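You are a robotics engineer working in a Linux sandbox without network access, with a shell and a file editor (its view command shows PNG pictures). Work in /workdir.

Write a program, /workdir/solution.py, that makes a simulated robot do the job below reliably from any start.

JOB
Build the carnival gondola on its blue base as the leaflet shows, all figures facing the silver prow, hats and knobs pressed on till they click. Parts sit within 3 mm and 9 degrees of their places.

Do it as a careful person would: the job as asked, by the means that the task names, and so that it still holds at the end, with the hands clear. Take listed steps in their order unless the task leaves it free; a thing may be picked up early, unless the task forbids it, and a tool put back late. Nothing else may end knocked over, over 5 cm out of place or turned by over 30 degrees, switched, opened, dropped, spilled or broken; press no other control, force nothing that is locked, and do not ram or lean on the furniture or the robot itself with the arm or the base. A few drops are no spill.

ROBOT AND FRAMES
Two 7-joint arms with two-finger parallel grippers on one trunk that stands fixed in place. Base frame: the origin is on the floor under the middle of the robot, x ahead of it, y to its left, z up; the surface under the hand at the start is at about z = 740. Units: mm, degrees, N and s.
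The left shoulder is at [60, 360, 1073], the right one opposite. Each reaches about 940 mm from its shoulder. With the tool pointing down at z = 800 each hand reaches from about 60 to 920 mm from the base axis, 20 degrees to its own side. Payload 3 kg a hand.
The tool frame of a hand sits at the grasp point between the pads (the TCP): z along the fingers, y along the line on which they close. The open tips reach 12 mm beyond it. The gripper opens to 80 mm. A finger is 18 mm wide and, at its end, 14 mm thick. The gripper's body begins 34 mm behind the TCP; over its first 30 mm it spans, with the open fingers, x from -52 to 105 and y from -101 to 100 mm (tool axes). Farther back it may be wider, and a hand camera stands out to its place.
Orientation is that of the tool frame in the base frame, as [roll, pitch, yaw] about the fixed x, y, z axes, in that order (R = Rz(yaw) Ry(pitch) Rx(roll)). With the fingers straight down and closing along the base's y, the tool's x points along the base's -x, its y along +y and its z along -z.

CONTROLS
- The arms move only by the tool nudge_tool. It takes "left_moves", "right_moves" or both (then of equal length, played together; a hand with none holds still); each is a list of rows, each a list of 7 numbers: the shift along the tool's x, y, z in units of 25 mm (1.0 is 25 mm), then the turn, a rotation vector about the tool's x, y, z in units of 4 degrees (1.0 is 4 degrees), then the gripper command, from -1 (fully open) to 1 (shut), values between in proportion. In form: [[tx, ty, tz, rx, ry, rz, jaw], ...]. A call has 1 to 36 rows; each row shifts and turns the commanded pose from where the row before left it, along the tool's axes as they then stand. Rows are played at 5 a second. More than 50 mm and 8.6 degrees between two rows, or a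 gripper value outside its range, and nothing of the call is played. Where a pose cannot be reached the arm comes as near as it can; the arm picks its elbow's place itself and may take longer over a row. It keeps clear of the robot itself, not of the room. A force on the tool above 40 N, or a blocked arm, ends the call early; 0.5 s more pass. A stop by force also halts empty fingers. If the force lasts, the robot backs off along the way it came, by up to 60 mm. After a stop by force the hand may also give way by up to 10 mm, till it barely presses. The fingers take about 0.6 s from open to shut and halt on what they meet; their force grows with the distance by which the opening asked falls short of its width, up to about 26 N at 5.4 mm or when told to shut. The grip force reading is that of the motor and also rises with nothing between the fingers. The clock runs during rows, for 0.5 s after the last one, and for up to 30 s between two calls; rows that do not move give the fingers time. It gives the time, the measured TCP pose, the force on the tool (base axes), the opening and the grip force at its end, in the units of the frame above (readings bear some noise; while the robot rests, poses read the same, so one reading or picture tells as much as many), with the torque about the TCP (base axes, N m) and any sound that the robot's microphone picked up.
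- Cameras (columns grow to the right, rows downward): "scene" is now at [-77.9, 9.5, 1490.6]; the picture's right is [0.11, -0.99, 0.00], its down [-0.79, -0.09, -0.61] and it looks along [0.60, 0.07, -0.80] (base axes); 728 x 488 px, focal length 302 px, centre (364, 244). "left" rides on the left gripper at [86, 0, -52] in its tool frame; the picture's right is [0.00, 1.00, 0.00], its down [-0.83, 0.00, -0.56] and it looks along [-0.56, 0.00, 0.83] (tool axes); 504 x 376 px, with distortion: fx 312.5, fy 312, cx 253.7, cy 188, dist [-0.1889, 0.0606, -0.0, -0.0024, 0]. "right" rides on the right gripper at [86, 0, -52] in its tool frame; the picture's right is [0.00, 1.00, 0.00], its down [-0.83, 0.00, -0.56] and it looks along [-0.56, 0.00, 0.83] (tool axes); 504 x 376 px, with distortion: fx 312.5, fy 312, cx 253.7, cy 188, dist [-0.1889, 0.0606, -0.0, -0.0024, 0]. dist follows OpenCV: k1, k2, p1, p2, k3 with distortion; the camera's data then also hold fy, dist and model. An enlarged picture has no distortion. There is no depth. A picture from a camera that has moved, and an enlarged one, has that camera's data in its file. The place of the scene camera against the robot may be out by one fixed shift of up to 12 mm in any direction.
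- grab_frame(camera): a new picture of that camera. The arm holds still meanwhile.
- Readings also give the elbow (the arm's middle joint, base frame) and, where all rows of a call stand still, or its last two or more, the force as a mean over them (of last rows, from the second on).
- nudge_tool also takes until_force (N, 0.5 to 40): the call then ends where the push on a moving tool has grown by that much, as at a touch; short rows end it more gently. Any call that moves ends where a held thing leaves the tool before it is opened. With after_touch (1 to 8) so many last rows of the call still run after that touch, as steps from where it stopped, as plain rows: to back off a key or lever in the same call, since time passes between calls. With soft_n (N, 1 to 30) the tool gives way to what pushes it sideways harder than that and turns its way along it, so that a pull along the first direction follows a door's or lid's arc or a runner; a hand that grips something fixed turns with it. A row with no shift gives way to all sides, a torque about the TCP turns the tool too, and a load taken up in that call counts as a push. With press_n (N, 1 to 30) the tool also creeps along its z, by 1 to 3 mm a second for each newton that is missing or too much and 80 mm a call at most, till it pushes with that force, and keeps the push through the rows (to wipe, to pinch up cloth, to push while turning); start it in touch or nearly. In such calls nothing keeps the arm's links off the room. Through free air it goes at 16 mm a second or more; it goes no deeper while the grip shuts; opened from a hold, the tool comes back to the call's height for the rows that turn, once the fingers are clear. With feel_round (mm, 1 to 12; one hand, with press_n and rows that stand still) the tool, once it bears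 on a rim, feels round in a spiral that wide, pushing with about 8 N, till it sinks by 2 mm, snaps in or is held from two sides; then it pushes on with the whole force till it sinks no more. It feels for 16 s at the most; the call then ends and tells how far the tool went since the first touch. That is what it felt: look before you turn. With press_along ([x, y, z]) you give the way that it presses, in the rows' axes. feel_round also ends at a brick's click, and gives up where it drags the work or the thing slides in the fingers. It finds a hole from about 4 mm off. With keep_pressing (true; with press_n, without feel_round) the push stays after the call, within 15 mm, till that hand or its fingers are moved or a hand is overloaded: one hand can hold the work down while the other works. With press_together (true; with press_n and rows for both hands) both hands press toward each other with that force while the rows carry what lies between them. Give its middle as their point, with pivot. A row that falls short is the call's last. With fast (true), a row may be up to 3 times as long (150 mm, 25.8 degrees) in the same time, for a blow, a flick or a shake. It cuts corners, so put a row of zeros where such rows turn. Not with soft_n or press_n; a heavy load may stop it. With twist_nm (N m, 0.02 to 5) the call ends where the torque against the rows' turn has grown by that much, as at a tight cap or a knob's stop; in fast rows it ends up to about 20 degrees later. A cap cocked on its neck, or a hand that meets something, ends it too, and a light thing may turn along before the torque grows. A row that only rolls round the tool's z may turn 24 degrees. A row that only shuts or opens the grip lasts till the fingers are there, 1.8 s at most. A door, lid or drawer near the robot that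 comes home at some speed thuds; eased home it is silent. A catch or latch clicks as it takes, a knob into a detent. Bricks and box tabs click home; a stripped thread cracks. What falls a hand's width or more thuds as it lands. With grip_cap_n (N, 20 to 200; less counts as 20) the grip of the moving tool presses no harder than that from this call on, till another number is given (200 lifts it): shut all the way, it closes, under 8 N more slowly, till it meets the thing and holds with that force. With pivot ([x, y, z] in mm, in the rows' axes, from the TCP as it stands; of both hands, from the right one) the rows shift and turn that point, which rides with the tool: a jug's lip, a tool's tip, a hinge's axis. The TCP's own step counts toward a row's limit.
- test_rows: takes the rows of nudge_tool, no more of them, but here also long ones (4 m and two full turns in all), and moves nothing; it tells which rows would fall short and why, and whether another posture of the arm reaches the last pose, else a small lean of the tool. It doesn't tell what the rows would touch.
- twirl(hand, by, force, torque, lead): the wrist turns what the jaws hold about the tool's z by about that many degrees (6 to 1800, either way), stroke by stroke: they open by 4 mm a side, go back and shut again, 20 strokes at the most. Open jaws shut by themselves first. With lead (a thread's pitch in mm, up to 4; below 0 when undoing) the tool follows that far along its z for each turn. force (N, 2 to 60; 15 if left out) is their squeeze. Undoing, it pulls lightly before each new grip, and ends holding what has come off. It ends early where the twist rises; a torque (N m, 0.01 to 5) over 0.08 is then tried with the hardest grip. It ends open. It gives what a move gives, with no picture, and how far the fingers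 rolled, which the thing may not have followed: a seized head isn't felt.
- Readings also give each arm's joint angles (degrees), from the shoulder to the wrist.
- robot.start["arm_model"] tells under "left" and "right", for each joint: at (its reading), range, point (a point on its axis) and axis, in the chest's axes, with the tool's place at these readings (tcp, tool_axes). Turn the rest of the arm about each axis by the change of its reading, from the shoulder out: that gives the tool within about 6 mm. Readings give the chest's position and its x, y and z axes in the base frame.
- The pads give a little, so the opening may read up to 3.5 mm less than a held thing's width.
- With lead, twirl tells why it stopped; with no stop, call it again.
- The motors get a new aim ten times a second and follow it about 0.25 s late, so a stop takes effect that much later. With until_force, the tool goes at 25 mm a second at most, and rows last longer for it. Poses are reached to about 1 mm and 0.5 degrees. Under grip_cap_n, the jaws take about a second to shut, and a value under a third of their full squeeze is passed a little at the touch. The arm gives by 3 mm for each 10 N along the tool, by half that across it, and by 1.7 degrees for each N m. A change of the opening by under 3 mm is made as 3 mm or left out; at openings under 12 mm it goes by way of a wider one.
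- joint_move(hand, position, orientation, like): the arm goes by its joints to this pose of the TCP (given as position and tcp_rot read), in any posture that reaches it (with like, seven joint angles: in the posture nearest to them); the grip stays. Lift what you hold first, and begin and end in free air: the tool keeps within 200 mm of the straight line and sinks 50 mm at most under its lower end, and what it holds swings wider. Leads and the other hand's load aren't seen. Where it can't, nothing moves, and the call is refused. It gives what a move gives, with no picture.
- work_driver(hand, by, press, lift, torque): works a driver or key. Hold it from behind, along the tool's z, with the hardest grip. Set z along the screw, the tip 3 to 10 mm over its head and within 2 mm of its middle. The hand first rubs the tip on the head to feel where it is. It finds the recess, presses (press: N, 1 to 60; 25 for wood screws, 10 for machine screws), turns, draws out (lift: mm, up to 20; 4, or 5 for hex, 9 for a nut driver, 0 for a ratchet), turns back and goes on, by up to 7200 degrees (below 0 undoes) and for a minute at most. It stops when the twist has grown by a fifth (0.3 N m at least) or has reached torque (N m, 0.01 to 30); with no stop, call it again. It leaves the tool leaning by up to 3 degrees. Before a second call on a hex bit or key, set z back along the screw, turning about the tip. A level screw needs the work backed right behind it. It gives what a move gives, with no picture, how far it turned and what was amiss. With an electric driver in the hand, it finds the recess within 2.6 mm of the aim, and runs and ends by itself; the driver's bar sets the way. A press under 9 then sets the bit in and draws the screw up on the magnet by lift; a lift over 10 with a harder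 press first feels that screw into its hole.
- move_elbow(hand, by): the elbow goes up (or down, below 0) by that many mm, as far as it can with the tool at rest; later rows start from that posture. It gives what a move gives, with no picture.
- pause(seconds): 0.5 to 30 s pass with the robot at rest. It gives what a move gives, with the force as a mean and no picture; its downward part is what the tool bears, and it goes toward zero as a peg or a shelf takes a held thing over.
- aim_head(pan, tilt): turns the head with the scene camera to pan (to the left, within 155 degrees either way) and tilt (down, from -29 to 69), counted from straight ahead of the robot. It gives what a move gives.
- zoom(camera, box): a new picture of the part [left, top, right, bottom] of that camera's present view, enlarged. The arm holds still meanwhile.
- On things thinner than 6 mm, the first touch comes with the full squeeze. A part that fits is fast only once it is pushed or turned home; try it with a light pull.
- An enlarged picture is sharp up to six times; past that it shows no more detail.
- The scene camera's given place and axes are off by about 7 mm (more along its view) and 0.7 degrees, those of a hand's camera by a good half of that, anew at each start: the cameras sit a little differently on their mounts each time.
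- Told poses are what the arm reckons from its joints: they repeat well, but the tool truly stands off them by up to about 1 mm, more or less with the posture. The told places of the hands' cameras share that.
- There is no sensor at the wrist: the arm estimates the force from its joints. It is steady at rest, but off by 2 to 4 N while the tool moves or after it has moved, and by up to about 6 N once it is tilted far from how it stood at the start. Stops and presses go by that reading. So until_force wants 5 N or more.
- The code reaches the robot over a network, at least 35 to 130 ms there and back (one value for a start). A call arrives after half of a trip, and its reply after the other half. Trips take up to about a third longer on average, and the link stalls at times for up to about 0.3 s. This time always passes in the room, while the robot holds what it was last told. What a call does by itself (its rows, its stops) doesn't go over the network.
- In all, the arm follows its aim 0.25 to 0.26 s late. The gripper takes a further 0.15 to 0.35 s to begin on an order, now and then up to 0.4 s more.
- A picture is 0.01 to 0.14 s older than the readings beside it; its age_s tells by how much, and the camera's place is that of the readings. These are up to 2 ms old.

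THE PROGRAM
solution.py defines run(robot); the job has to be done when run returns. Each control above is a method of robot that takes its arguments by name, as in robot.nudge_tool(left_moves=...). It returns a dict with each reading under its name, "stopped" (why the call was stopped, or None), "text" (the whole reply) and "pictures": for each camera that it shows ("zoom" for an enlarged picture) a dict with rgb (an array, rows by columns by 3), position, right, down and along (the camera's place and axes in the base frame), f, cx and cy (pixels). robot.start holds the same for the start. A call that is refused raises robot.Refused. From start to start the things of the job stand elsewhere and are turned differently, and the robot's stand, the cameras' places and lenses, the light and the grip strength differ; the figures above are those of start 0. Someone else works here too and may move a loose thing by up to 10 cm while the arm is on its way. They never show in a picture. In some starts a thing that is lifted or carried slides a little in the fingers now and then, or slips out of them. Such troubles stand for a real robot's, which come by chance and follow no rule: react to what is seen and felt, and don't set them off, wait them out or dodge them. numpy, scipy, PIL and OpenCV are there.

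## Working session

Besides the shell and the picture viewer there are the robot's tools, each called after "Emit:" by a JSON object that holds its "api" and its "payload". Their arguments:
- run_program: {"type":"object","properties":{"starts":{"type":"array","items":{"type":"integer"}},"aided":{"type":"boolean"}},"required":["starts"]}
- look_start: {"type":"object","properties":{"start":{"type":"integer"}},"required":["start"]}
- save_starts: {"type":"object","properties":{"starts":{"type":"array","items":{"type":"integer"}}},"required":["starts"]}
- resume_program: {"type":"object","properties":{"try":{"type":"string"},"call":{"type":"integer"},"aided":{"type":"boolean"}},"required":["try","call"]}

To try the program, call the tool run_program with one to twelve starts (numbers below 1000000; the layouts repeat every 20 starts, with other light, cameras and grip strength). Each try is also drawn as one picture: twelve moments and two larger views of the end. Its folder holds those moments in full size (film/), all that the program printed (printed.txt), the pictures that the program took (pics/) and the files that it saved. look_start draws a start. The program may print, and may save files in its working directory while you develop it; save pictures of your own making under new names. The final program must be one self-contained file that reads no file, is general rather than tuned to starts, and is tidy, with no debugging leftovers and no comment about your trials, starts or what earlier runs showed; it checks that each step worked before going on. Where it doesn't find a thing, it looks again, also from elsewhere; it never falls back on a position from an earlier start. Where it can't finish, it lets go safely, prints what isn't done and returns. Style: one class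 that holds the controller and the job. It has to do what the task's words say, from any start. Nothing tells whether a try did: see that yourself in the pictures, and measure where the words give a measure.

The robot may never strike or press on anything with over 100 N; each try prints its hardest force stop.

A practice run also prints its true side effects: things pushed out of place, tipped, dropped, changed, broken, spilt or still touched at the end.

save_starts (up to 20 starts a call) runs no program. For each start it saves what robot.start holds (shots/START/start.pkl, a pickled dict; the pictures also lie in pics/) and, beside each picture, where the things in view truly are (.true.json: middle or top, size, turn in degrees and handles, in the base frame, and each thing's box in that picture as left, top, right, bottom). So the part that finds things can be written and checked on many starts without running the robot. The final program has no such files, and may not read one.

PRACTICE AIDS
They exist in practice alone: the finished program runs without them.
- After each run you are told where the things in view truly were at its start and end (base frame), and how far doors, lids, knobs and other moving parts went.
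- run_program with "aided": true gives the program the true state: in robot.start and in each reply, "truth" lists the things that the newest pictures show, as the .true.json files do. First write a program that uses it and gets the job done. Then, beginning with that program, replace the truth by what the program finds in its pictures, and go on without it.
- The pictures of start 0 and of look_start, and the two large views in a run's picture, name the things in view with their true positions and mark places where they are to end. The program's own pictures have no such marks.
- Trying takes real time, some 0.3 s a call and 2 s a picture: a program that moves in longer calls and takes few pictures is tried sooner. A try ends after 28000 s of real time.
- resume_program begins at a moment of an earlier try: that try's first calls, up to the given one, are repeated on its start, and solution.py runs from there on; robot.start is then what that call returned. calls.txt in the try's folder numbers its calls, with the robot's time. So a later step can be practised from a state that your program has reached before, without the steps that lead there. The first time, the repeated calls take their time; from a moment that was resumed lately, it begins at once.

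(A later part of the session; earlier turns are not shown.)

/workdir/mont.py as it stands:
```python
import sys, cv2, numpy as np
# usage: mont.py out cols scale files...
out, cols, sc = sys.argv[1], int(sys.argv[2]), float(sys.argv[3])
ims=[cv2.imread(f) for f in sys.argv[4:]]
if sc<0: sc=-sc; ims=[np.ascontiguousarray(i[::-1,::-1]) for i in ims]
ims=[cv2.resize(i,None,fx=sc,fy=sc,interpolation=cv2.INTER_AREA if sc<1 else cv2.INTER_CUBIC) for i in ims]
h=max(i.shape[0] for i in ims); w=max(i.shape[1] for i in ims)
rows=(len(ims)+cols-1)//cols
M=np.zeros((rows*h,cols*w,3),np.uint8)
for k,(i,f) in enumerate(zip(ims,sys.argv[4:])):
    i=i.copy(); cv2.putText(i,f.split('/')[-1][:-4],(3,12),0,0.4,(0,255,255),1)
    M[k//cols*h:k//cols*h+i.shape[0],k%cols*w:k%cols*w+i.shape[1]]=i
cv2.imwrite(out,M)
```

```bash
cd /workdir && cat src/3b_search.py
```

```text
# ------------------------------------------------------------------------------------------ search

# The least and the most hue (degrees), saturation and value that each paint shows.
PAINTS = {
    "black": ((-180, 0.00, 0), (180, 0.30, 58)), "white": ((-180, 0.00, 80), (180, 0.22, 255)),
    "gold": ((32, 0.62, 60), (50, 1.00, 255)), "silver": ((-180, 0.00, 70), (180, 0.42, 255)),
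    "red": ((-6, 0.55, 35), (10, 1.00, 255)), "bluish": ((-145, 0.30, 35), (-125, 1.00, 255)),
    "pink": ((-26, 0.48, 50), (-10, 0.75, 255)), "purple": ((-105, 0.38, 25), (-70, 0.85, 255)),
    "skin": ((20, 0.22, 90), (38, 0.45, 255)), "hair": ((0, 0.20, 20), (32, 0.55, 68)),
    "straw": ((39, 0.36, 90), (52, 0.58, 255)), "oak": ((28, 0.53, 50), (37, 0.75, 255)),
    "water": ((-164, 0.45, 50), (-148, 0.90, 255)), "reddish": ((-6, 0.25, 35), (10, 1.00, 255)),
    "bare": ((-180, 0.00, 45), (180, 0.38, 255)),
}
STRIPES = {"red stripes": "reddish", "blue stripes": "bluish"}
TABLE = 740.0  # about the height of the table
ATTITUDES = np.array([frame(rotation) for rotation in Rotation.random(4000, 0).as_matrix()])
STAND = leeway(0.9, 0.1)  # how far a hand's camera may stand off its told place
CLEARLY, FAIRLY, FAINTLY = 0.8, 0.6, 0.42  # grades of likeness


def paint_map(rgb, paint):
    """How well each pixel goes with a paint, from 0 to 1."""
    if paint in STRIPES:
        return np.maximum(paint_map(rgb, STRIPES[paint]), 0.7 * paint_map(rgb, "white"))
    colours = cv2.cvtColor(rgb.astype(np.float32), cv2.COLOR_RGB2HSV)
    colours[..., 0] = (colours[..., 0] + 180) % 360 - 180
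    colours -= colours.clip(*np.float32(PAINTS[paint]))
    return np.exp(-(colours ** 2 @ np.float32([6, 0.09, 18]) ** -2))


def paint_share(colours, paint):
    """How well colours go with a paint. Stripes have to show both their colours."""
    both = (STRIPES[paint], "white") if paint in STRIPES else ()
    return min([paint_map(colours, paint).mean()] + [5 * paint_map(colours, one).mean() for one in both])


def paints_of(body):
    return sorted(set(body.mesh.paints) & {*PAINTS, *STRIPES})


def paint_spots(view, body, count):
    """Pixels where the view should show the body's paints, and these paints."""
    shape, eye = body.mesh, view.camera[:3, 3]
    faces, spots = shape.skin_faces[:4 * count], shape.skin[:4 * count]
    facing = (shape.normals[faces] * unit(apply(inv(body.pose), eye) - spots)).sum(1) > 0.35
    keep = np.flatnonzero(facing & np.isin(shape.paints[faces], [*PAINTS, *STRIPES]))[:count]
    points = apply(body.pose, spots[keep])
    seen = in_picture(view, project(view, points)) & ~hidden(eye, points, scene_with(view.scene, body), 0.2)
    return project(view, points[seen]), shape.paints[faces[keep[seen]]]


def shrunk(view, middle, radius, density):
    """The part of a view round a point, with no more than so many pixels for each mm."""
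    factor = min(1.0, density / scale_at(view, middle))
    corners = project(view, middle + radius * np.array(list(itertools.product((-1, 1), repeat=3))))
    low = corners.min(0).clip(0, view.size - 12 / factor).clip(0).astype(int)
    high = np.maximum(corners.max(0), low + 12 / factor).astype(int)
    rgb = cv2.resize(view.rgb[low[1]:high[1], low[0]:high[0]], None, fx=factor, fy=factor, interpolation=cv2.INTER_AREA)
    eye = view.camera[:3, 3]
    near = [body for body in view.scene if body.pose is not None and np.linalg.norm(
        np.cross(middle_of(body) - eye, unit(middle - eye))) < body.mesh.radius + radius]
    return make_view(rgb, view.camera, view.f * factor, (view.centre - low + 0.5) * factor - 0.5, near)


def edge_maps(view):
    """How clear an edge there is at or beside each pixel, for eight directions."""
    tones, grain = tones_and_grain(view.packed)
    across, down = cv2.Sobel(tones, -1, 1, 0, scale=1 / 8), cv2.Sobel(tones, -1, 0, 1, scale=1 / 8)
    xx, xy, yy = (np.einsum("ijk,ijk->ij", a, b) for a, b in ((across, across), (across, down), (down, down)))
    del across, down
    for double in np.arange(8, dtype=np.float32) * np.pi / 4:
        excess = (xx - yy) * np.cos(double) + 2 * xy * np.sin(double)
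        strength = np.sqrt(np.abs(xx + yy + excess) / 2) - np.sqrt(np.abs(xx + yy - excess) / 2)
        strength = np.maximum(strength - 0.5 * grain, 0)
        yield strength / (strength + 0.04 * (tones[..., 0] + 24))


def best(scored):
    return max(scored, key=lambda entry: entry[0])


def grid(step, *reaches):
    """Offsets along the three axes, up to the reaches either way."""
    steps = [step * np.arange(-(reach // step), reach // step + 1) for reach in reaches]
    return np.stack(np.meshgrid(*steps), -1).reshape(-1, 3)


def density_for(body):
    """The pixels for each mm at which a body is searched for."""
    return max(20 / body.mesh.radius, 0.9 if body.mesh.radius < 100 else 0.35)


def seek(views, body, poses, offsets, density):
    """Shifts each pose by the offset with which the body best matches the views. Returns (score, pose), best first."""
    middles = np.array([apply(pose, body.mesh.middle) for pose in poses])
    middle = middles.mean(0)
    radius = body.mesh.radius + np.abs(middles - middle).max() + np.abs(offsets).max()
    paints = paints_of(body)
    scores = np.zeros((len(poses), len(offsets)), np.float32)
    for view in views:
        view = shrunk(view, middle, radius, density)
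        layers = np.array([*edge_maps(view), *(paint_map(view.rgb, paint) for paint in paints)], np.float32)
        moves = (project(view, middle + offsets) - project(view, middle)).round().astype(int)
        border = np.abs(moves).max()
        layers = np.pad(layers, [(0, 0), (border, border), (border, border)])
        strides = [1, layers.shape[2]]
        moves, move_of = np.unique(moves @ strides, return_inverse=True)

        def response(pixels, layer):
            cells = (pixels.round().astype(int) + border) @ strides + layer * layers[0].size
            return layers.take(cells[:, None] + moves).sum(0) / (len(cells) + 6)

        for k, pose in enumerate(poses):
            _, pixels, normals = outline(view, body_at(body, pose), 110)
            edges = response(pixels, np.round(np.arctan2(normals[:, 1], normals[:, 0]) * 8 / np.pi).astype(int) % 8)
            pixels, names = paint_spots(view, body_at(body, pose), 70)
            scores[k] += np.sqrt(edges * response(pixels, 8 + np.searchsorted(paints, names)))[move_of]
    tops = scores.max(1) / len(views)
    return [(tops[k], shift(*offsets[scores[k].argmax()]) @ poses[k]) for k in np.argsort(-tops)]


def edge_match(view, body):
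    """The share of the body's edges that the view shows where they should be."""
    points, pixels, normals = outline(view, body, 500)
    if not len(points):
        return 0.0
    tolerance = max(1.0, 0.3 * np.median(scale_at(view, points)))
    offsets, clear = nearest_edges(view, pixels, normals, 1.5 * tolerance)
    return (clear * np.exp(-(offsets / tolerance) ** 2)).sum() / (len(points) + 10)


def colours_seen(view, body):
    """The colours that a view shows on a body, and the paints that the body has there."""
    pixels, names = paint_spots(view, body, 200)
    return view.rgb[tuple(pixels.round().astype(int).T[::-1])], names


def paint_match(view, body):
    """How well the view shows each of the body's paints where it should be."""
    colours, names = colours_seen(view, body)
    matches = [(0.01 + paint_share(colours[None, names == paint], paint)) ** np.mean(names == paint)
               for paint in set(names)]
    return np.prod(matches) * len(names) / (len(names) + 4)


def bareness(views, body):
    """How free of stripes a pole's foot is, which tells it from the top. An upright pole needs no such sign."""
    if "bare" not in body.mesh.paints or body.pose[2, 2] > 0.95:
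        return 1.0
    feet = [colours[None, names == "bare"] for colours, names in (colours_seen(view, body) for view in views)]
    return np.hstack([[0.7] * 4] + [paint_map(foot, "bare")[0] for foot in feet if foot.size]).mean()


def likeness(views, part, pose):
    """How well the views show a body where it is thought to be; 1 is what is usual for it."""
    body = body_at(part, pose)
    return np.mean([edge_match(view, body) * paint_match(view, body) ** 0.4 for view in views]) / part.usual


def broadside(body, eye):
    """How large a body looks to an eye: 1 from its broadest side, little for a plate edge on."""
    spread = np.cov(body.mesh.skin[:200].T)
    sight = unit(apply(inv(body.pose), eye) - body.mesh.middle)
    return np.sqrt(np.linalg.eigvalsh(spread)[0] * sight @ np.linalg.solve(spread, sight))


def distinct(directions, degrees, symmetry):
    """Thins out directions in the frame of a part that looks the same after so many turns about z."""
    turns = np.array([turn(z=360 * k / symmetry)[:3, :3] for k in range(symmetry)])
    kept, taken = [], np.zeros((0, 3))
    for direction in directions:
        if np.all(taken @ direction < np.cos(np.radians(degrees))):
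            kept.append(direction)
            taken = np.r_[taken, turns @ direction]
    return kept


def resting_sides(part):
    """The directions in a part that can point down while it lies on a table."""
    hull, weight = ConvexHull(part.mesh.corners), part.mesh.skin.mean(0)
    normals, heights = hull.equations[:, :3], -hull.equations @ np.r_[weight, 1]
    feet = np.c_[weight + normals * heights[:, None], np.ones(len(heights))]
    stable = np.flatnonzero((feet @ hull.equations.T).max(1) < 0.05)
    return distinct([-UP, *normals[stable[np.argsort(heights[stable])]]], 50, part.symmetry)


def resting_poses(part, middle, side):
    """Poses about a middle with one side down, turned about the vertical in steps of a few pixels."""
    step = np.degrees(4.5 / (part.mesh.radius * density_for(part)))
    laid = frame(Rotation.align_vectors([-UP], [side])[0].as_matrix()) @ shift(*-part.mesh.middle)
    ways = np.arange(0, 360 / part.symmetry if abs(side[2]) > 0.999 else 360, step)
    return [shift(*middle) @ turn(z=way) @ laid for way in ways]


def spins(part, pose):
    """The poses in which a part looks the same."""
    return [pose @ turn(z=360 * k / part.symmetry) for k in range(part.symmetry)]


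def offset_from(part, pose, goal):
    """How far a part's pose is from a goal, in mm at its middle and in degrees."""
    middle = shift(*part.mesh.middle * ([1, 1, 1] if part.symmetry == 1 else UP))
    mm, degrees = min((gap(same @ middle, goal @ middle) for same in spins(part, pose)), key=lambda pair: pair[1])
    return mm, angle(pose[:3, 2], goal[:3, 2]) if part.symmetry == ROUND else degrees


def differing(part, ranked, count, degrees):
    """The first few of the ranked poses that lie some way apart or are turned by so much from each other."""
    kept = []
    for _, pose in ranked:
        if len(kept) == count:
            break
        if all(np.any(np.greater(offset_from(part, pose, other), (5, degrees))) for other in kept):
            kept.append(pose)
    return kept


def fitted(views, part, ranked, count):
    """Fits the first few of the ranked poses that differ. Returns (likeness, pose) for each."""
    found = []
    for pose in differing(part, ranked, count, 22):
        guess, own = body_at(part, pose), [copy.copy(view) for view in views]
        stands = [([view], STAND) for view in own if len(own) > 1]
        fit(own, [(guess, leeway(4, 12))], stands, reaches=np.geomspace(2.5 / density_for(part), 0.25, 9))
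        found.append((likeness(own, part, guess.pose), guess.pose))
    return found


def telling(views, part, pose):
    """Whether a match would mean something. Seen edge on, a part goes with any straight line."""
    return max(broadside(body_at(part, pose), view.camera[:3, 3]) for view in views) > 0.35


def seek_any_way(views, part, middle, reaches):
    """Ranks poses of a part that may lean in any way: the best of many attitudes are varied in ever finer steps."""
    density, centre = density_for(part), shift(*part.mesh.middle)

    def ranking(poses, step, reach, finer):
        poses = [pose for pose in poses if telling(views, part, pose)]
        return seek(views, part, poses, grid(step / density, *np.minimum(reaches, reach / density)), finer * density)

    count = 600 + int(2 * part.mesh.radius ** 2 / part.symmetry)
    ranked = ranking(shift(*middle) @ ATTITUDES[:count] @ inv(centre), 1.15, np.inf, 1.15)
    for count, degrees, finer in ((40, 8, 1.3), (12, 4, 1.6)):
        turns = [centre @ turn(*vector) @ inv(centre) for vector in degrees * grid(1, 1, 1, 1)]
        poses = [pose @ more for pose in differing(part, ranked, count, 2 * degrees) for more in turns]
        ranked = ranking(poses, 1 / finer, 3.1 / finer, finer)
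    return ranked


def above_ground(part, pose, ground):
    """The share of a part that is not sunk in a relief; what plugs into a hole does not count."""
    points = apply(pose, part.mesh.skin[part.mesh.skin[:, 2] >= part.depth * (part.name in HOLDERS)])
    return np.mean(points[:, 2] > height_at(ground, points) - 1.8)


def landed(part, pose, ground):
    """The pose set right on a relief, if it is so near to it that the part must rest there."""
    depth = sunk(ground, [pose], np.r_[part.mesh.corners, part.mesh.skin])[0]
    return shift(z=depth * (abs(depth) < 4)) @ pose


def spun(views, part, pose):
    """Likenesses and poses for the turns of a part about its own axis that go best with the views."""
    if part.symmetry == ROUND:
        return []
    fine, poses = density_for(part), [pose @ turn(z=way) for way in range(0, 360 // part.symmetry, 6)]
    return fitted(views, part, seek(views, part, poses, grid(0.6 / fine, *[0.7 / fine] * 3), 2 * fine), 3)


def end_over_end(part, pose):
    middle = shift(*part.mesh.middle)
    return pose @ middle @ turn(x=180) @ inv(middle)


def encloses(body, point):
    """Whether a point lies well inside a body that has no large hollows."""
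    return (ConvexHull(apply(body.pose, body.mesh.corners)).equations @ np.r_[point, 1]).max() < -3


def recognise(views, part, reach, ground):
    """The likeness and the pose of a part that is within reach of where it is thought to be, however it lies."""
    middle, fine = middle_of(part), density_for(part)
    coarse = [shrunk(view, middle, part.mesh.radius + reach, fine) for view in views]
    found = []

    def keep(scored):
        """Of poses that match alike, the one that explains more edges is worth more."""
        for score, pose in scored:
            score *= above_ground(part, pose, ground) ** 3
            edges = sum(len(outline(view, body_at(part, pose), 2000)[0]) for view in coarse)
            found.append((score * edges ** 0.4 * bareness(views, body_at(part, pose)) ** 2, score, pose))

    def try_out(poses, count):
        keep(fitted(views, part, seek(views, part, poses, grid(1.2 / fine, reach, reach, reach), fine), count))

    try_out([part.pose], 1)
    for side in resting_sides(part):
        try_out(resting_poses(part, middle, side), 2)
        if best(found)[1] > CLEARLY + 0.1:
            break
    if best(found)[1] < CLEARLY:
        keep(fitted(views, part, seek_any_way(views, part, middle, [reach] * 3), 4))
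    try_out([end_over_end(part, best(found)[2])], 1)
    keep(spun(views, part, best(found)[2]))
    _, score, pose = best(found)
    return score, landed(part, pose, ground)


def silhouette(view, *bodies):
    mask = np.zeros(view.size[::-1], np.uint8)
    for body in bodies:
        triangles = apply(body.pose, body.mesh.corners)[body.mesh.faces]
        ahead = apply(inv(view.camera), triangles)[..., 2].min(1) > 30
        for triangle in project(view, triangles[ahead]):
            cv2.fillConvexPoly(mask, triangle.round().astype(np.int32), 1)
    return mask


def sightings(view, part, free, ground):
    """The places round which the free pixels of a view have most of a part's paints and of edges."""
    names, amounts = np.unique(part.mesh.paints[part.mesh.skin_faces], return_counts=True)
    blur = 0.3 * part.mesh.radius * scale_at(view, on_level(view, view.size / 2, TABLE))

    def share(layer):
        return cv2.GaussianBlur(np.float32(layer * free), (0, 0), blur)

    signs = share(functools.reduce(np.maximum, edge_maps(view)) ** 2)
    for name, amount in zip(names, amounts / amounts.sum()):
        if name in paints_of(part):
            signs *= (0.02 + share(paint_map(view.rgb, STRIPES.get(name, name)))) ** amount
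    for _ in range(5):
        _, strength, _, pixel = cv2.minMaxLoc(signs)
        cv2.circle(signs, pixel, int(3.5 * blur), 0, -1)
        if strength > 0.002:
            place = on_level(view, pixel, TABLE + 25)
            yield apply(grounded(view, place + circle(6, -10), ground), place)


def grounded(view, points, ground):
    """The shift along the line of sight after which the points rest on a relief."""
    moves = np.arange(-90, 80)[:, None] * unit(points.mean(0) - view.camera[:3, 3])
    clouds = points + moves[:, None]
    return shift(*moves[np.argmax(np.mean(clouds[..., 2] < height_at(ground, clouds) + 1, 1) > 0.15)])


def resting_at(view, part, place, ground, leaning):
    """The likeness and the pose of a part that lies, or maybe leans, about where a view shows a place."""
    views, reaches = [Record(**{**vars(view), "scene": []})], (4 + 0.45 * part.mesh.radius) * (1 - UP)
    poses = [pose for side in resting_sides(part) for pose in resting_poses(part, place, side)
             if telling(views, part, pose)]
    ranked = seek(views, part, poses, grid(1 / density_for(part), *reaches), density_for(part))
    found = fitted(views, part, ranked, 3)
    if best(found)[0] < CLEARLY:
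        found += fitted(views, part, [(score, pose) for score, pose in ranked[3:] if pose[2, 2] > 0.99], 3)
    if leaning and best(found)[0] < CLEARLY:
        found += fitted(views, part, seek_any_way(views, part, place, reaches), 4)
    score, pose = best((score * telling(views, part, pose), pose) for score, pose in found)
    return score, grounded(view, apply(pose, part.mesh.skin[:200]), ground) @ pose


def blue_slab(view):
    """The pose of the blue patch that is most like the base in size, but for a half turn."""
    mask = cv2.morphologyEx(np.uint8(paint_map(view.rgb, "water") > 0.4), cv2.MORPH_CLOSE, np.ones((3, 3)))
    slabs = [cv2.minAreaRect(on_level(view, pixels[:, 0], TABLE + 27)[:, :2].astype(np.float32))
             for pixels in cv2.findContours(mask, cv2.RETR_EXTERNAL, cv2.CHAIN_APPROX_SIMPLE)[0]]
    slabs = [(abs(max(size) - 350) + abs(min(size) - 130), *centre, way + 90 * (size[0] < size[1]))
             for centre, size, way in slabs]
    misfit, x, y, way = min(slabs, default=(np.inf, 0, 0, 0))
    return shift(x, y, TABLE + 27) @ turn(z=way) if misfit < 70 else None
```

```bash
cd /workdir && python mont.py /tmp/m.png 1 1 runs/033_start248/show/055_bluepole.png runs/033_start248/show/056_bluepole.png runs/033_start248/show/065_bluepole.png; cat dev/rp.py; grep -n "pole" src/2_models.py
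```

```text
"""python dev/rp.py RUN names.. : replays a run with its own solution.py; pickles state+arguments of those methods/functions to /tmp/snap/RUN/.
name! = only when it raises; name+ = also keep the pictures taken inside (third entry); part views are dropped unless name*"""
import os,sys,pickle,copy,shutil
os.environ['OMP_NUM_THREADS']=os.environ['OPENBLAS_NUM_THREADS']='1'
exec(open('/workdir/dev/t.py').read())
run=sys.argv[1]; out='/tmp/snap/'+run; os.makedirs(out,exist_ok=True); os.chdir(out)
G={'__name__':'sol'}; exec(compile(open('/workdir/runs/%s/solution.py'%run).read(),'sol','exec'),G); G['SHOW']=lambda *a:None
r=Replay(run); j=G['GondolaBuilder'](r)
class Null(list):
    def append(s,x): pass
if not any('+' in n for n in sys.argv[2:]): r.seen=Null()
only,todo=G['CASES'].get(int(run.split('start')[-1]),(None,{})); G['sabotage'](j,todo)
if only:
    _add=j.add; j.add=lambda p:_add(p) if p.name in only else None
if '_recognise' not in G:
    _m=open('/workdir/dev/main.py').read(); exec(_m[_m.index('_recognise=recognise'):_m.index('def run(')].replace("'packed'","'tones'"),G)
def dump(a,full):
    keep=[(p,p.views) for p in j.parts if hasattr(p,'views')]
    for p,_ in keep:
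        if not (full and any(p is x or p is getattr(x,'part',0) for x in a)): p.views=[]
    s=pickle.dumps(({k:v for k,v in j.__dict__.items() if k!='robot' and not callable(v)},a))
    for p,v in keep: p.views=v
    return s
def hook(name,flags,f):
    def g(*a):
        nm=[getattr(getattr(x,'part',x),'name') for x in a if isinstance(getattr(getattr(x,'part',x),'name',0),str)]
        path='%04d_%s_%s.pkl'%(r.n,name,'_'.join(nm[:2]).replace(' ','')); s=dump(a,'*' in flags); k=len(r.seen)
        if '!' not in flags: open(path,'wb').write(s)
        try: return f(*a)
        except Exception: open(path,'wb').write(s); raise
        finally:
            if '+' in flags: pickle.dump(r.seen[k:],open(path+'.calls','wb'))
    return g
for n in sys.argv[2:]:
    m=n.rstrip('!+*')
    if m in G: G[m]=hook(m,n,G[m])
    else: setattr(j,m,hook(m,n,getattr(j,m)))
so=sys.stdout; sys.stdout=open('log.txt','w')
try: j.build()
except End as e: print(e,file=so)
except Exception as e: print('exc',e,file=so)
4:HOLDERS = {"curl": (240, -10), "comb": (240, 50), "oar": (232, -70), "lantern": (310, 50), "red pole": (345, 0),
5:           "blue pole": (345, -65)}  # where the board has its holders, in the frame of the base
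127:def pole_shell(stripes):
212:        part("red pole", pole_shell("red stripes"), "base", (-35, 47, -12.5), 12.5, ROUND, stem, usual=0.57),
213:        part("blue pole", pole_shell("blue stripes"), "base", (40, 47, -12.5), 12.5, ROUND, stem, usual=0.57),
214:        part("first knob", knob_shell(), "red pole", (0, 0, 104.5), 5.5, ROUND, drum, True),
215:        part("second knob", knob_shell(), "blue pole", (0, 0, 104.5), 5.5, ROUND, drum, True),
```

View /tmp/m.png

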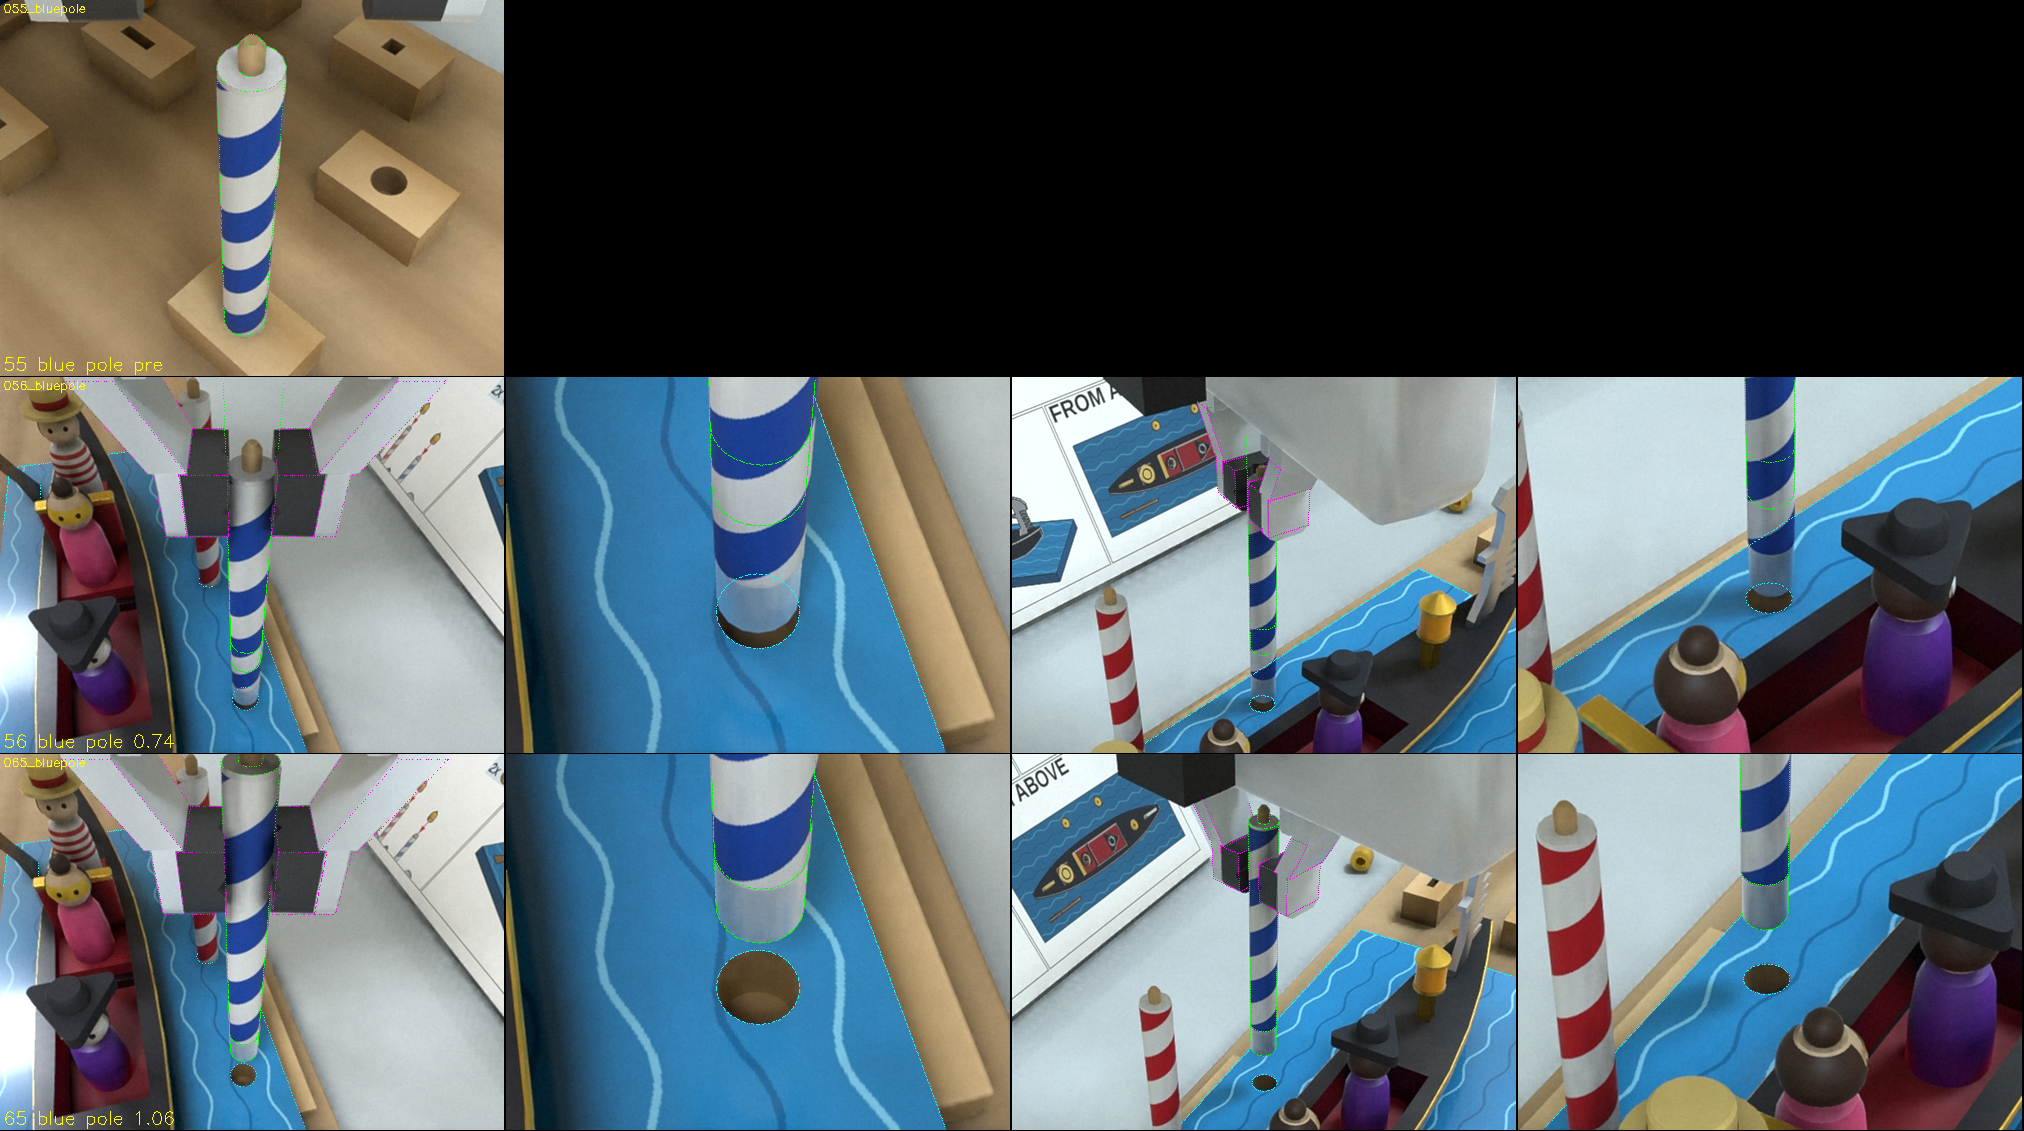

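```bash
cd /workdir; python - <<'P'
import glob,re
import numpy as np
np.set_printoptions(precision=1,suppress=True,linewidth=200)
for f in sorted(glob.glob('runs/0[23]*_start*/log.txt')):
    cur=''; prev=''; k=0
    L=open(f).read().split('\n')
    for i,l in enumerate(L):
        s=l.strip()
        if s.startswith('PLAN'): cur=re.split(' (direct|upright|haul|handover|clear)',s)[0][5:]; k=0
        if s.startswith('size_up'):
            k+=1
            m=np.array([float(x) for x in re.search(r'moved \[(.*?)\]',s).group(1).split()])
            rel=re.search(r'rel \[(.*?)\]',s)
            if np.linalg.norm(m[:3])>4.5: print(f[5:-8],i+1,cur,k,s.split()[1],m,'relz',rel and rel.group(1).split()[2],'|',L[i+1].strip()[:60])
P
ls -la runs/03*/rec.pkl | awk '{print $5,$9}' | head -50
```

```text
022_start61 421 second knob 5 0.47 [ 1.1 -0.5  9.4  0.1 -1.6 -0.1] relz 27.21 | # 2397 nudge_tool ["stopped in row 6 (left hand): the force 
022_start61 485 second knob 1 0.39 [ 0.4 -4.7 -1.1 -4.8  2.4  0.5] relz 22.84 | Trouble: the second knob does not sit in the fingers as it s
022_start62 181 blue pole 1 0.87 [ 1.8 -0.4  5.8  0.1 -0.  -0. ] relz 37.38 | size_up 0.74 [0.5  0.77 0.47 0.65 0.54 0.89 0.62 0.85] moved
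022_start62 255 second knob 5 0.04 [-7.1  0.2  0.3 -1.2  2.6 -0.3] relz 0.73 | NOT DONE second knob 5.64 2.7 t 2016.9
025_start101 68 seat 3 0.88 [  4.4   0.2   3.7   0.5 -13.8  -0.2] relz 3.27 | NOT DONE seat 2.90 13.8 t 458.3
025_start101 114 gentleman 1 0.97 [-0.5  5.9 -2.5  3.7  6.2 -0.1] relz 27.94 | size_up 0.95 [0.73 0.74 0.51 0.61] moved [ 0.25  0.04  0.29 
025_start106 67 seat 3 0.85 [  3.4   0.6   3.6   0.5 -13.5  -0.6] relz 3.35 | NOT DONE seat 3.20 13.7 t 451.9
025_start65 76 red pole 1 0.93 [-0.7  2.2  7.7 -0.2  0.1 -0.8] relz None | grip 10.9 11 [ 0.21  0.02 -0.14  0.25 -0.09 -0.08]
025_start65 78 red pole 2 0.90 [-0.2  0.2 12.3  0.4 -0.7 -3.2] relz 42.96 | size_up 0.92 [0.58 0.62 0.62 0.57 0.84 0.94 0.83 0.86] moved
026_start118 92 gondolier 1 0.82 [ 3.5  3.  -2.3  3.5 -6.7 -0.1] relz 27.63 | size_up 0.81 [0.66 0.59 0.57 0.58] moved [-0.23  0.19  0.13 
027_start119 144 oar 1 0.75 [ 4.1 -0.1 -6.1 -0.2 -4.5 -0.1] relz 24.22 | size_up 0.70 [0.69 0.73 0.78 0.77 0.77 0.83 0.87 0.9 ] moved
027_start139 63 comb 1 0.80 [-1.2  0.2 -5.5 -0.2  0.9 -1. ] relz 25.9 | size_up 0.81 [0.57 0.68 0.61 0.7  0.23 0.57 0.8  0.84] moved
027_start139 102 lantern 9 0.99 [-5.6 -3.5  2.5 -5.5  8.2 -2.9] relz 6.04 | size_up 1.01 [0.84 0.67 0.1  0.15] moved [-0.34 -0.35  0.23 
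027_start139 109 lantern 12 1.04 [ 2.7 -0.2  4.  -1.6 -3.3  1.5] relz 11.15 | Trouble: the lantern does not go in
027_start141 69 comb 3 0.16 [ 14.4  -4.2  -3.5 -10.2 -11.7 -12.7] relz -4.32 | NOT DONE comb 12.28 20.2 t 437.9
027_start141 101 comb 3 0.84 [-4.6  0.2  1.3  0.   4.  -0.8] relz -25.61 | size_up 0.09 [0.04 0.14 0.11 0.2  0.07 0.09 0.1  0.1 ] moved
027_start141 102 comb 4 0.09 [-5.3 -0.2  0.3 -2.2  3.6 -1. ] relz 0.76 | NOT DONE comb 2.56 3.9 t 811.3
027_start141 117 comb 4 0.19 [19.2 -0.3 -3.1  0.9 -9.3 -5.9] relz -3.37 | NOT DONE comb 10.07 11.4 t 1027.0
027_start142 75 comb 3 0.11 [-27.5   3.6  11.4   2.6  27.3   1.9] relz 12.9 | NOT DONE comb 11.58 27.4 t 520.2
027_start142 91 comb 4 0.12 [-29.6  -5.7  18.9   1.3  32.6  10.1] relz 16.49 | NOT DONE comb 16.42 33.5 t 782.5
027_start142 106 comb 4 0.11 [-21.1   0.6   6.6   1.6  14.1   4.7] relz 6.38 | NOT DONE comb 12.78 14.4 t 1010.5
027_start142 126 comb 4 0.12 [-20.9   0.9   6.3   0.1  10.4   2. ] relz 4.99 | NOT DONE comb 10.50 10.7 t 1260.5
027_start143 79 comb 3 0.12 [ 4.2  4.1  5.7  5.8 -5.7  4.6] relz 4.61 | NOT DONE comb 5.22 9.6 t 505.3
027_start143 94 comb 4 0.12 [-0.9  4.5  2.   6.  -2.5  3.5] relz 1.5 | NOT DONE comb 4.89 7.3 t 725.4
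027_start143 109 comb 4 0.44 [ 21.8  -2.1   5.   -0.4 -13.    2.3] relz -1.14 | NOT DONE comb 15.83 12.8 t 943.9
027_start144 93 lady 3 0.87 [-8.5 -0.7  1.6 -1.1 13.6 -0.6] relz 9.53 | size_up 0.89 [0.65 0.66 0.33 0.11] moved [-0.02  0.16  0.03 
027_start144 100 lady 6 0.77 [-5.5  0.3  0.3  0.3  9.1  0.9] relz 7.97 | size_up 0.77 [0.53 0.63 0.23 0.15] moved [-0.29 -0.04  0.01 
030_start211 62 seat 1 0.99 [-1.7  0.6 -7.5  1.2  2.4  0.8] relz 28.78 | size_up 0.96 [0.72 0.7  0.68 0.72 0.5  0.62 0.6  0.57] moved
030_start211 144 red pole 1 1.10 [ 19.8  13.8   2.6   7.8 -11.7   1.6] relz 35.48 | size_up 0.99 [0.6  0.69 0.63 0.77 0.84 0.94 0.75 0.92] moved
032_start231 154 red pole 2 0.74 [ 0.1  0.2  6.5  0.1  0.5 -2.2] relz 38.63 | size_up 0.73 [0.51 0.53 0.46 0.44 0.82 0.92 0.88 0.92] moved
032_start231 155 red pole 3 0.73 [-0.1  0.1  6.6  0.  -0.1 -9.2] relz 26.11 | in 4.51 [-0.59  0.65 -4.51 -0.    0.09  0.01] [-3.4, 1.9, 9.
033_start244 49 curl 3 0.94 [ 4.1 -0.2 -6.1 -0.1 -2.9 -0. ] relz 23.14 | size_up 0.99 [0.81 0.87 0.72 0.75 0.68 0.8  0.53 0.59] moved
033_start248 48 hull 1 0.96 [ 0.6  0.3 -6.  -0.2 -2.1  0.2] relz 21.56 | size_up 0.88 [0.63 0.61 0.9  0.81] moved [-0.01  0.09  0.12 
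033_start248 162 blue pole 1 0.74 [-0.1 -0.  10.7  0.1  0.1 -0.1] relz 43.39 | # 738 nudge_tool ["stopped in row 10 (right hand): the force
83716742 runs/030_start201/rec.pkl
74644128 runs/030_start210/rec.pkl
62178047 runs/030_start211/rec.pkl
64315105 runs/030_start212/rec.pkl
68164693 runs/030_start213/rec.pkl
152203324 runs/030_start214/rec.pkl
60535148 runs/030_start215/rec.pkl
67019544 runs/030_start216/rec.pkl
72477258 runs/030_start217/rec.pkl
50466772 runs/030_start218/rec.pkl
61242191 runs/032_start229/rec.pkl
65016884 runs/032_start230/rec.pkl
85594270 runs/032_start231/rec.pkl
63127771 runs/032_start232/rec.pkl
61029587 runs/032_start233/rec.pkl
49066400 runs/032_start234/rec.pkl
54388432 runs/032_start235/rec.pkl
55898385 runs/032_start242/rec.pkl
60566972 runs/032_start243/rec.pkl
55758460 runs/032_start246/rec.pkl
57397900 runs/033_start236/rec.pkl
66140585 runs/033_start237/rec.pkl
50613590 runs/033_start238/rec.pkl
58589743 runs/033_start239/rec.pkl
63528092 runs/033_start240/rec.pkl
90052503 runs/033_start241/rec.pkl
106394338 runs/033_start244/rec.pkl
56487003 runs/033_start245/rec.pkl
73865697 runs/033_start247/rec.pkl
92967615 runs/033_start248/rec.pkl
```

```bash
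cd /workdir && cat dev/t.py; sed -n 150,222p src/2_models.py
```

```text
import os,sys,pickle,glob,time,json
import numpy as np, cv2
np.set_printoptions(precision=2,suppress=True,linewidth=200)
for _f in sorted(glob.glob('/workdir/src/*.py')): exec(compile(open(_f).read(),_f,'exec'))
def told(p):
    return frame(Rotation.from_matrix(np.array([p['right'],p['down'],p['along']]).T).as_matrix(),p['position'])
def toolpose(st,h): return frame(Rotation.from_euler('xyz',st[h+'_tcp_rot'],degrees=True).as_matrix(),st[h+'_position'])
def pv(T): return np.r_[T[:3,3],np.degrees(Rotation.from_matrix(T[:3,:3]).as_rotvec())]
def draw(v,bodies,others=(),sc=1,flip=True,label='',gain=1.0,n=500):
    im=cv2.resize(np.clip(v.rgb[:,:,::-1]*float(gain),0,255).astype(np.uint8),None,fx=sc,fy=sc,interpolation=cv2.INTER_CUBIC)
    for b in bodies:
        P,px,nr=outline(v,b,n)
        for p in ((px+.5)*sc-.5).round().astype(int): im[p[1],p[0]]=(0,255,0)
    if flip: im=np.ascontiguousarray(im[::-1,::-1])
    cv2.putText(im,label,(3,12),0,0.45,(0,255,255),1)
    return im
def sheet(ims,cols,out='/tmp/m.png'):
    h=max(i.shape[0] for i in ims); w=max(i.shape[1] for i in ims)
    M=np.zeros((-(-len(ims)//cols)*h,min(cols,len(ims))*w,3),np.uint8)
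    for k,i in enumerate(ims): M[k//cols*h:k//cols*h+i.shape[0],k%cols*w:k%cols*w+i.shape[1]]=i
    cv2.imwrite(out,M)
def rect(v,T,xr,yr,s,grid=10,gain=1.3):
    """picture laid on the xy plane of T, y up"""
    X,Y=np.meshgrid(np.arange(xr[0],xr[1],1/s),np.arange(yr[1],yr[0],-1/s))
    px=project(v,apply(T,np.dstack([X,Y,0*X]))).astype(np.float32)
    im=np.clip(cv2.remap(v.rgb.astype(np.float32),px,None,cv2.INTER_CUBIC)[:,:,::-1]*gain,0,255).astype(np.uint8).copy()
    if grid:
        for x in range(int(np.ceil(xr[0]/grid))*grid,int(xr[1]),grid):
            cv2.putText(im,str(x),(int((x-xr[0])*s)-6,10),0,.33,(0,255,255),1)
            for y in range(int(np.ceil(yr[0]/grid))*grid,int(yr[1]),grid): cv2.drawMarker(im,(round((x-xr[0])*s),round((yr[1]-y)*s)),(0,255,0),0,3)
        for y in range(int(np.ceil(yr[0]/grid))*grid,int(yr[1]),grid): cv2.putText(im,str(y),(0,int((yr[1]-y)*s)+3),0,.33,(0,255,255),1)
    return im

def calls(run):
    f=open('/workdir/runs/%s/rec.pkl'%run,'rb')
    while True:
        try: name,kw,o=pickle.load(f)
        except Exception: return
        if isinstance(o,dict): o['pictures']={k:dict(p,rgb=cv2.imdecode(p['rgb'],1)) for k,p in o['pictures'].items()}
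        yield name,kw,o
class End(BaseException): pass
class Replay:
    class Refused(Exception): pass
    def __init__(s,run): s.it=calls(run); s.start=next(s.it)[2]; s.n=0; s.seen=[]
    def __getattr__(s,name):
        def call(**kw):
            s.n+=1
            try: n,k,o=next(s.it)
            except StopIteration: raise End('log over at %d %s'%(s.n,name))
            if n!=name: raise End('diverged at %d: %s, log has %s'%(s.n,name,n))
            s.seen.append((n,k,o))
            if isinstance(o,str): raise s.Refused(o)
            s.last=o; return o
        return call
def RUN(k): return '010_start0' if k==0 else '011_start%d'%k if k<11 else '012_start%d'%k
def data(k): return pickle.load(open('/workdir/runs/%s/data.pkl'%RUN(k),'rb'))
TN={'gondola hull':'hull','red seat':'seat','pink lady figure':'lady','purple gentleman figure':'gentleman','striped gondolier figure':'gondolier','silver prow comb':'comb','gold stern curl':'curl','wooden oar':'oar','little lantern':'lantern','red striped pole':'red pole','blue striped pole':'blue pole','straw hat':'straw hat','black hat':'black hat','gold knob':'first knob'}
def mkview(d,scene=()): return make_view(d['rgb'],d['camera'],d['f'],d['centre'],scene,tools=d['tools'])
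def ready(k,V=None):
    """builder after get_ready, replayed from the collection run"""
    r=Replay(RUN(k)); j=GondolaBuilder(r); j.travel=lambda *a,**kw:None; it=r.it
    def skip():
        for c in it:
            if c[0]=='joint_move' or (c[0]=='nudge_tool' and np.abs(np.array(list(c[1].values())[0])[:,:6]).max()>1e-6): j.note(c[2]); continue
            yield c
    r.it=skip(); pic=j.picture
    if V is not None: j.picture=lambda *a:(V.append(pic(*a)),V[-1])[1]
    j.get_ready(); return j
def SHOW(*a): pass
def snap(path):
    st,a=pickle.load(open(path,'rb')); j=GondolaBuilder.__new__(GondolaBuilder); j.__dict__.update(st); j.robot=r=Replay.__new__(Replay); r.n=0; r.seen=[]
    r.it=iter(pickle.load(open(path+'.calls','rb')) if os.path.exists(path+'.calls') else []); return j,a
def thumb(v,bodies=(),w=460,h=345,**kw): return draw(v,bodies,sc=min(w/v.size[0],h/v.size[1]),**kw)
def put(j,h,T):
    h.aim=T; j.reading=dict(j.reading); j.reading[h.name+'_joint angles']=np.degrees(postures(h.arm,[T])[0][0]); j.reading[h.name+'_position']=T[:3,3]; j.reading[h.name+'_tcp_rot']=Rotation.from_matrix(T[:3,:3]).as_euler('xyz',degrees=True)
def staged(name,dx=0,dy=0):
    """builder (layout 19, shifted) with all parts before `name` seated"""
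    j,_=snap('/workdir/dev/snap119.pkl'); j.board.mesh=mesh(board_shell(),20); j.board.patch_pose=None; S=shift(dx,dy,0)
    j.set_base(S@j.base.pose); j.leaflet.pose=S@j.leaflet.pose
    for p in j.parts: p.pose=S@p.pose
    fresh=kit()
    for p,q in zip(j.parts,fresh):
        for k,v in vars(q).items():
            if k not in ('pose','parent'): setattr(p,k,v)
    for h,o in zip(j.hands,j.hands[::-1]): h.other=o; h.side=np.sign(h.arm.points[0,1])
    for h in j.hands: put(j,h,j.resting_place(h)); h.tried=[]
    for p in j.parts:
        if p.name==name: return j,p
        p.pose=p.parent.pose@p.seat; p.done=True

def palm_shell():
    """The gripper's body with its camera and the wrist's last link."""
    return (block(40, 202, -100, -34, "plain") + block(62, 64, -107, -88, "plain")
            + block(26, 32, -80, -45, "plain", -39) + block(60, 14, -95, -64, "plain", 55)
            + placed(shift(92.5, 0, -64.5) @ turn(y=-34), block(25, 25, -12.5, 12.5, "plain"))
            + lathe([(46, -200), (46, -107)], "plain") + block(50, 190, -145, -105, "plain"))


def surroundings_shell():
    """Room that the arms leave to the wall and to other people's work beyond the holders."""
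    return (block(2000, 60, -27, 700, "plain", 0, 490) + block(600, 260, -27, 75, "plain", 625, 338)
            + block(220, 230, -27, 20, "plain", 550, 95) + block(300, 500, -27, 70, "plain", 810, -40))


def leaflet_shell():
    """The stand, and on it the sheet with its drawing from above."""
    sheet = cap(oblong(298, 420, 1, 149), "white") + cap(oblong(52, 137, 2, 48, -126.5), "water")
    return plate([(0, 0), (193, 0), (143, 265), (141, 265)], 420, "plain") + placed(turn(y=-62), sheet)


def grip(point, width, ways, lean, slack=6.0, cost=0.0):
    """Where the middle of the pads goes on a part and how thick it is there. The fingers close level, in one
    of these ways (degrees about z; None for any); the tool may lean so far about that line and sit so much higher."""
    return Record(point=point, width=width, ways=ways, lean=lean, slack=slack, cost=cost)


def kit():
    """The parts in the leaflet's order, each with its seat on its parent, the depth to which it goes in
    and the number of turns about z that look the same."""
    def part(name, shell, parent, seat, depth, symmetry, grips, clicks=False, usual=0.7):
        return Record(name=name, mesh=mesh(shell), pose=None, parent=parent, seat=shift(*seat), depth=depth,
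                      symmetry=symmetry, grips=grips, clicks=clicks, usual=usual, views=[], misses=[], searches=0,
                      moves=[], measured=False, seated=False, clicked=False, done=False)

    def jersey(point):
        return "red stripes" if point[2] > 13 else "white"

    across, along = (0, 180), (90, 270)
    beam = [grip((x, 0, 19), 50, across, 15, 3, abs(x) / 10) for x in (0, -15, 15, -30, 30)]
    shaft = [grip((x, 0, z), 4, across, 60, 4, x / 40) for x, z in ((7, 24), (27, 49), (38, 61), (49, 73))]
    backrest = [grip((-12.2, 0, 33), 5.7, along, 90, 4), grip((-12.2, 0, 31), 33, across, 90, 4, 0.3),
                grip((-7, 0, 31), 33, across, 90, 7, 1.0)]
    backrest += [grip((-12.2, y, 34), 5.7, along, 90, 4, 1.0) for y in (-8, 8)]
    head = [grip((0, 0, 37), 17, None, 90, 4)]
    stem = [grip((0, 0, 85), 11, None, 90, 9)]
    drum = [grip((0, 0, 5.5), 14, None, 90, 7.5)]
    brim = [grip(apply(turn(z=way), (3.3, 0, 9)), 25, (way + 90, way + 270), 0, 3) for way in (0, 120, 240)]
    spike, bun = round_peg(2.2, 44.5, 49.8), ball(3.96, 46.05, -25, 85, "hair")
    return [
        part("hull", hull_shell(), "base", (0, -8, 0), 8, 1, beam, usual=0.52),
        part("curl", curl_shell(), "hull", (-119, 0, 22), 14, 1, [grip((0.5, 0, 46), 4, across, 45)]),
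        part("comb", comb_shell(), "hull", (119, 0, 22), 14, 1, [grip((10, 0, 65.5), 4, across, 45, 4)]),
        part("seat", seat_shell(), "hull", (-36.9, 0, 8), 17, 1, backrest),
        part("lantern", lantern_shell(), "hull", (85, 0, 17), 12, 4, [grip((0, 0, 35), 14, None, 90, 7)]),
        part("gondolier", figure_shell(jersey, None, spike), "hull", (-80, 0, 31), 10, 1, head),
        part("lady", figure_shell("pink", "gold", bun), "seat", (3, 0, 12), 10, 1, head),
        part("gentleman", figure_shell("purple", "white", spike), "hull", (28, 0, 8), 10, 1, head),
        part("straw hat", straw_hat_shell(), "gondolier", (0, 0, 44), 6, ROUND,
             [grip((0, 0, 11), 15, None, 0, 3.5)], True),
        part("black hat", black_hat_shell(), "gentleman", (0, 0, 44), 6, 3, brim, True),
        part("oar", oar_shell(), "base", (-140, -46, -12), 12, 1, shaft),
        part("red pole", pole_shell("red stripes"), "base", (-35, 47, -12.5), 12.5, ROUND, stem, usual=0.57),
        part("blue pole", pole_shell("blue stripes"), "base", (40, 47, -12.5), 12.5, ROUND, stem, usual=0.57),
        part("first knob", knob_shell(), "red pole", (0, 0, 104.5), 5.5, ROUND, drum, True),
        part("second knob", knob_shell(), "blue pole", (0, 0, 104.5), 5.5, ROUND, drum, True),
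    ]


FINGER, PALM = mesh(finger_shell(), 3), mesh(palm_shell(), 10)
BASE_ON_BOARD = mesh(base_shell() + board_shell(), 20)
```

```bash
cd /workdir && df -h /tmp | tail -1; rm -rf /tmp/snap/*; (timeout 560 python dev/rp.py 033_start248 size_up+ &  timeout 200 python dev/rp.py 033_start244 size_up+ ; timeout 350 python dev/rp.py 032_start231 size_up+; wait); for d in /tmp/snap/*; do echo $d; ls $d/*.pkl | wc -l; du -sh $d; done
```

```text
/dev/vda        252G   17G   65G  21% /
/tmp/snap/032_start231
45
3.5G	/tmp/snap/032_start231
/tmp/snap/033_start244
11
848M	/tmp/snap/033_start244
/tmp/snap/033_start248
59
4.5G	/tmp/snap/033_start248
```

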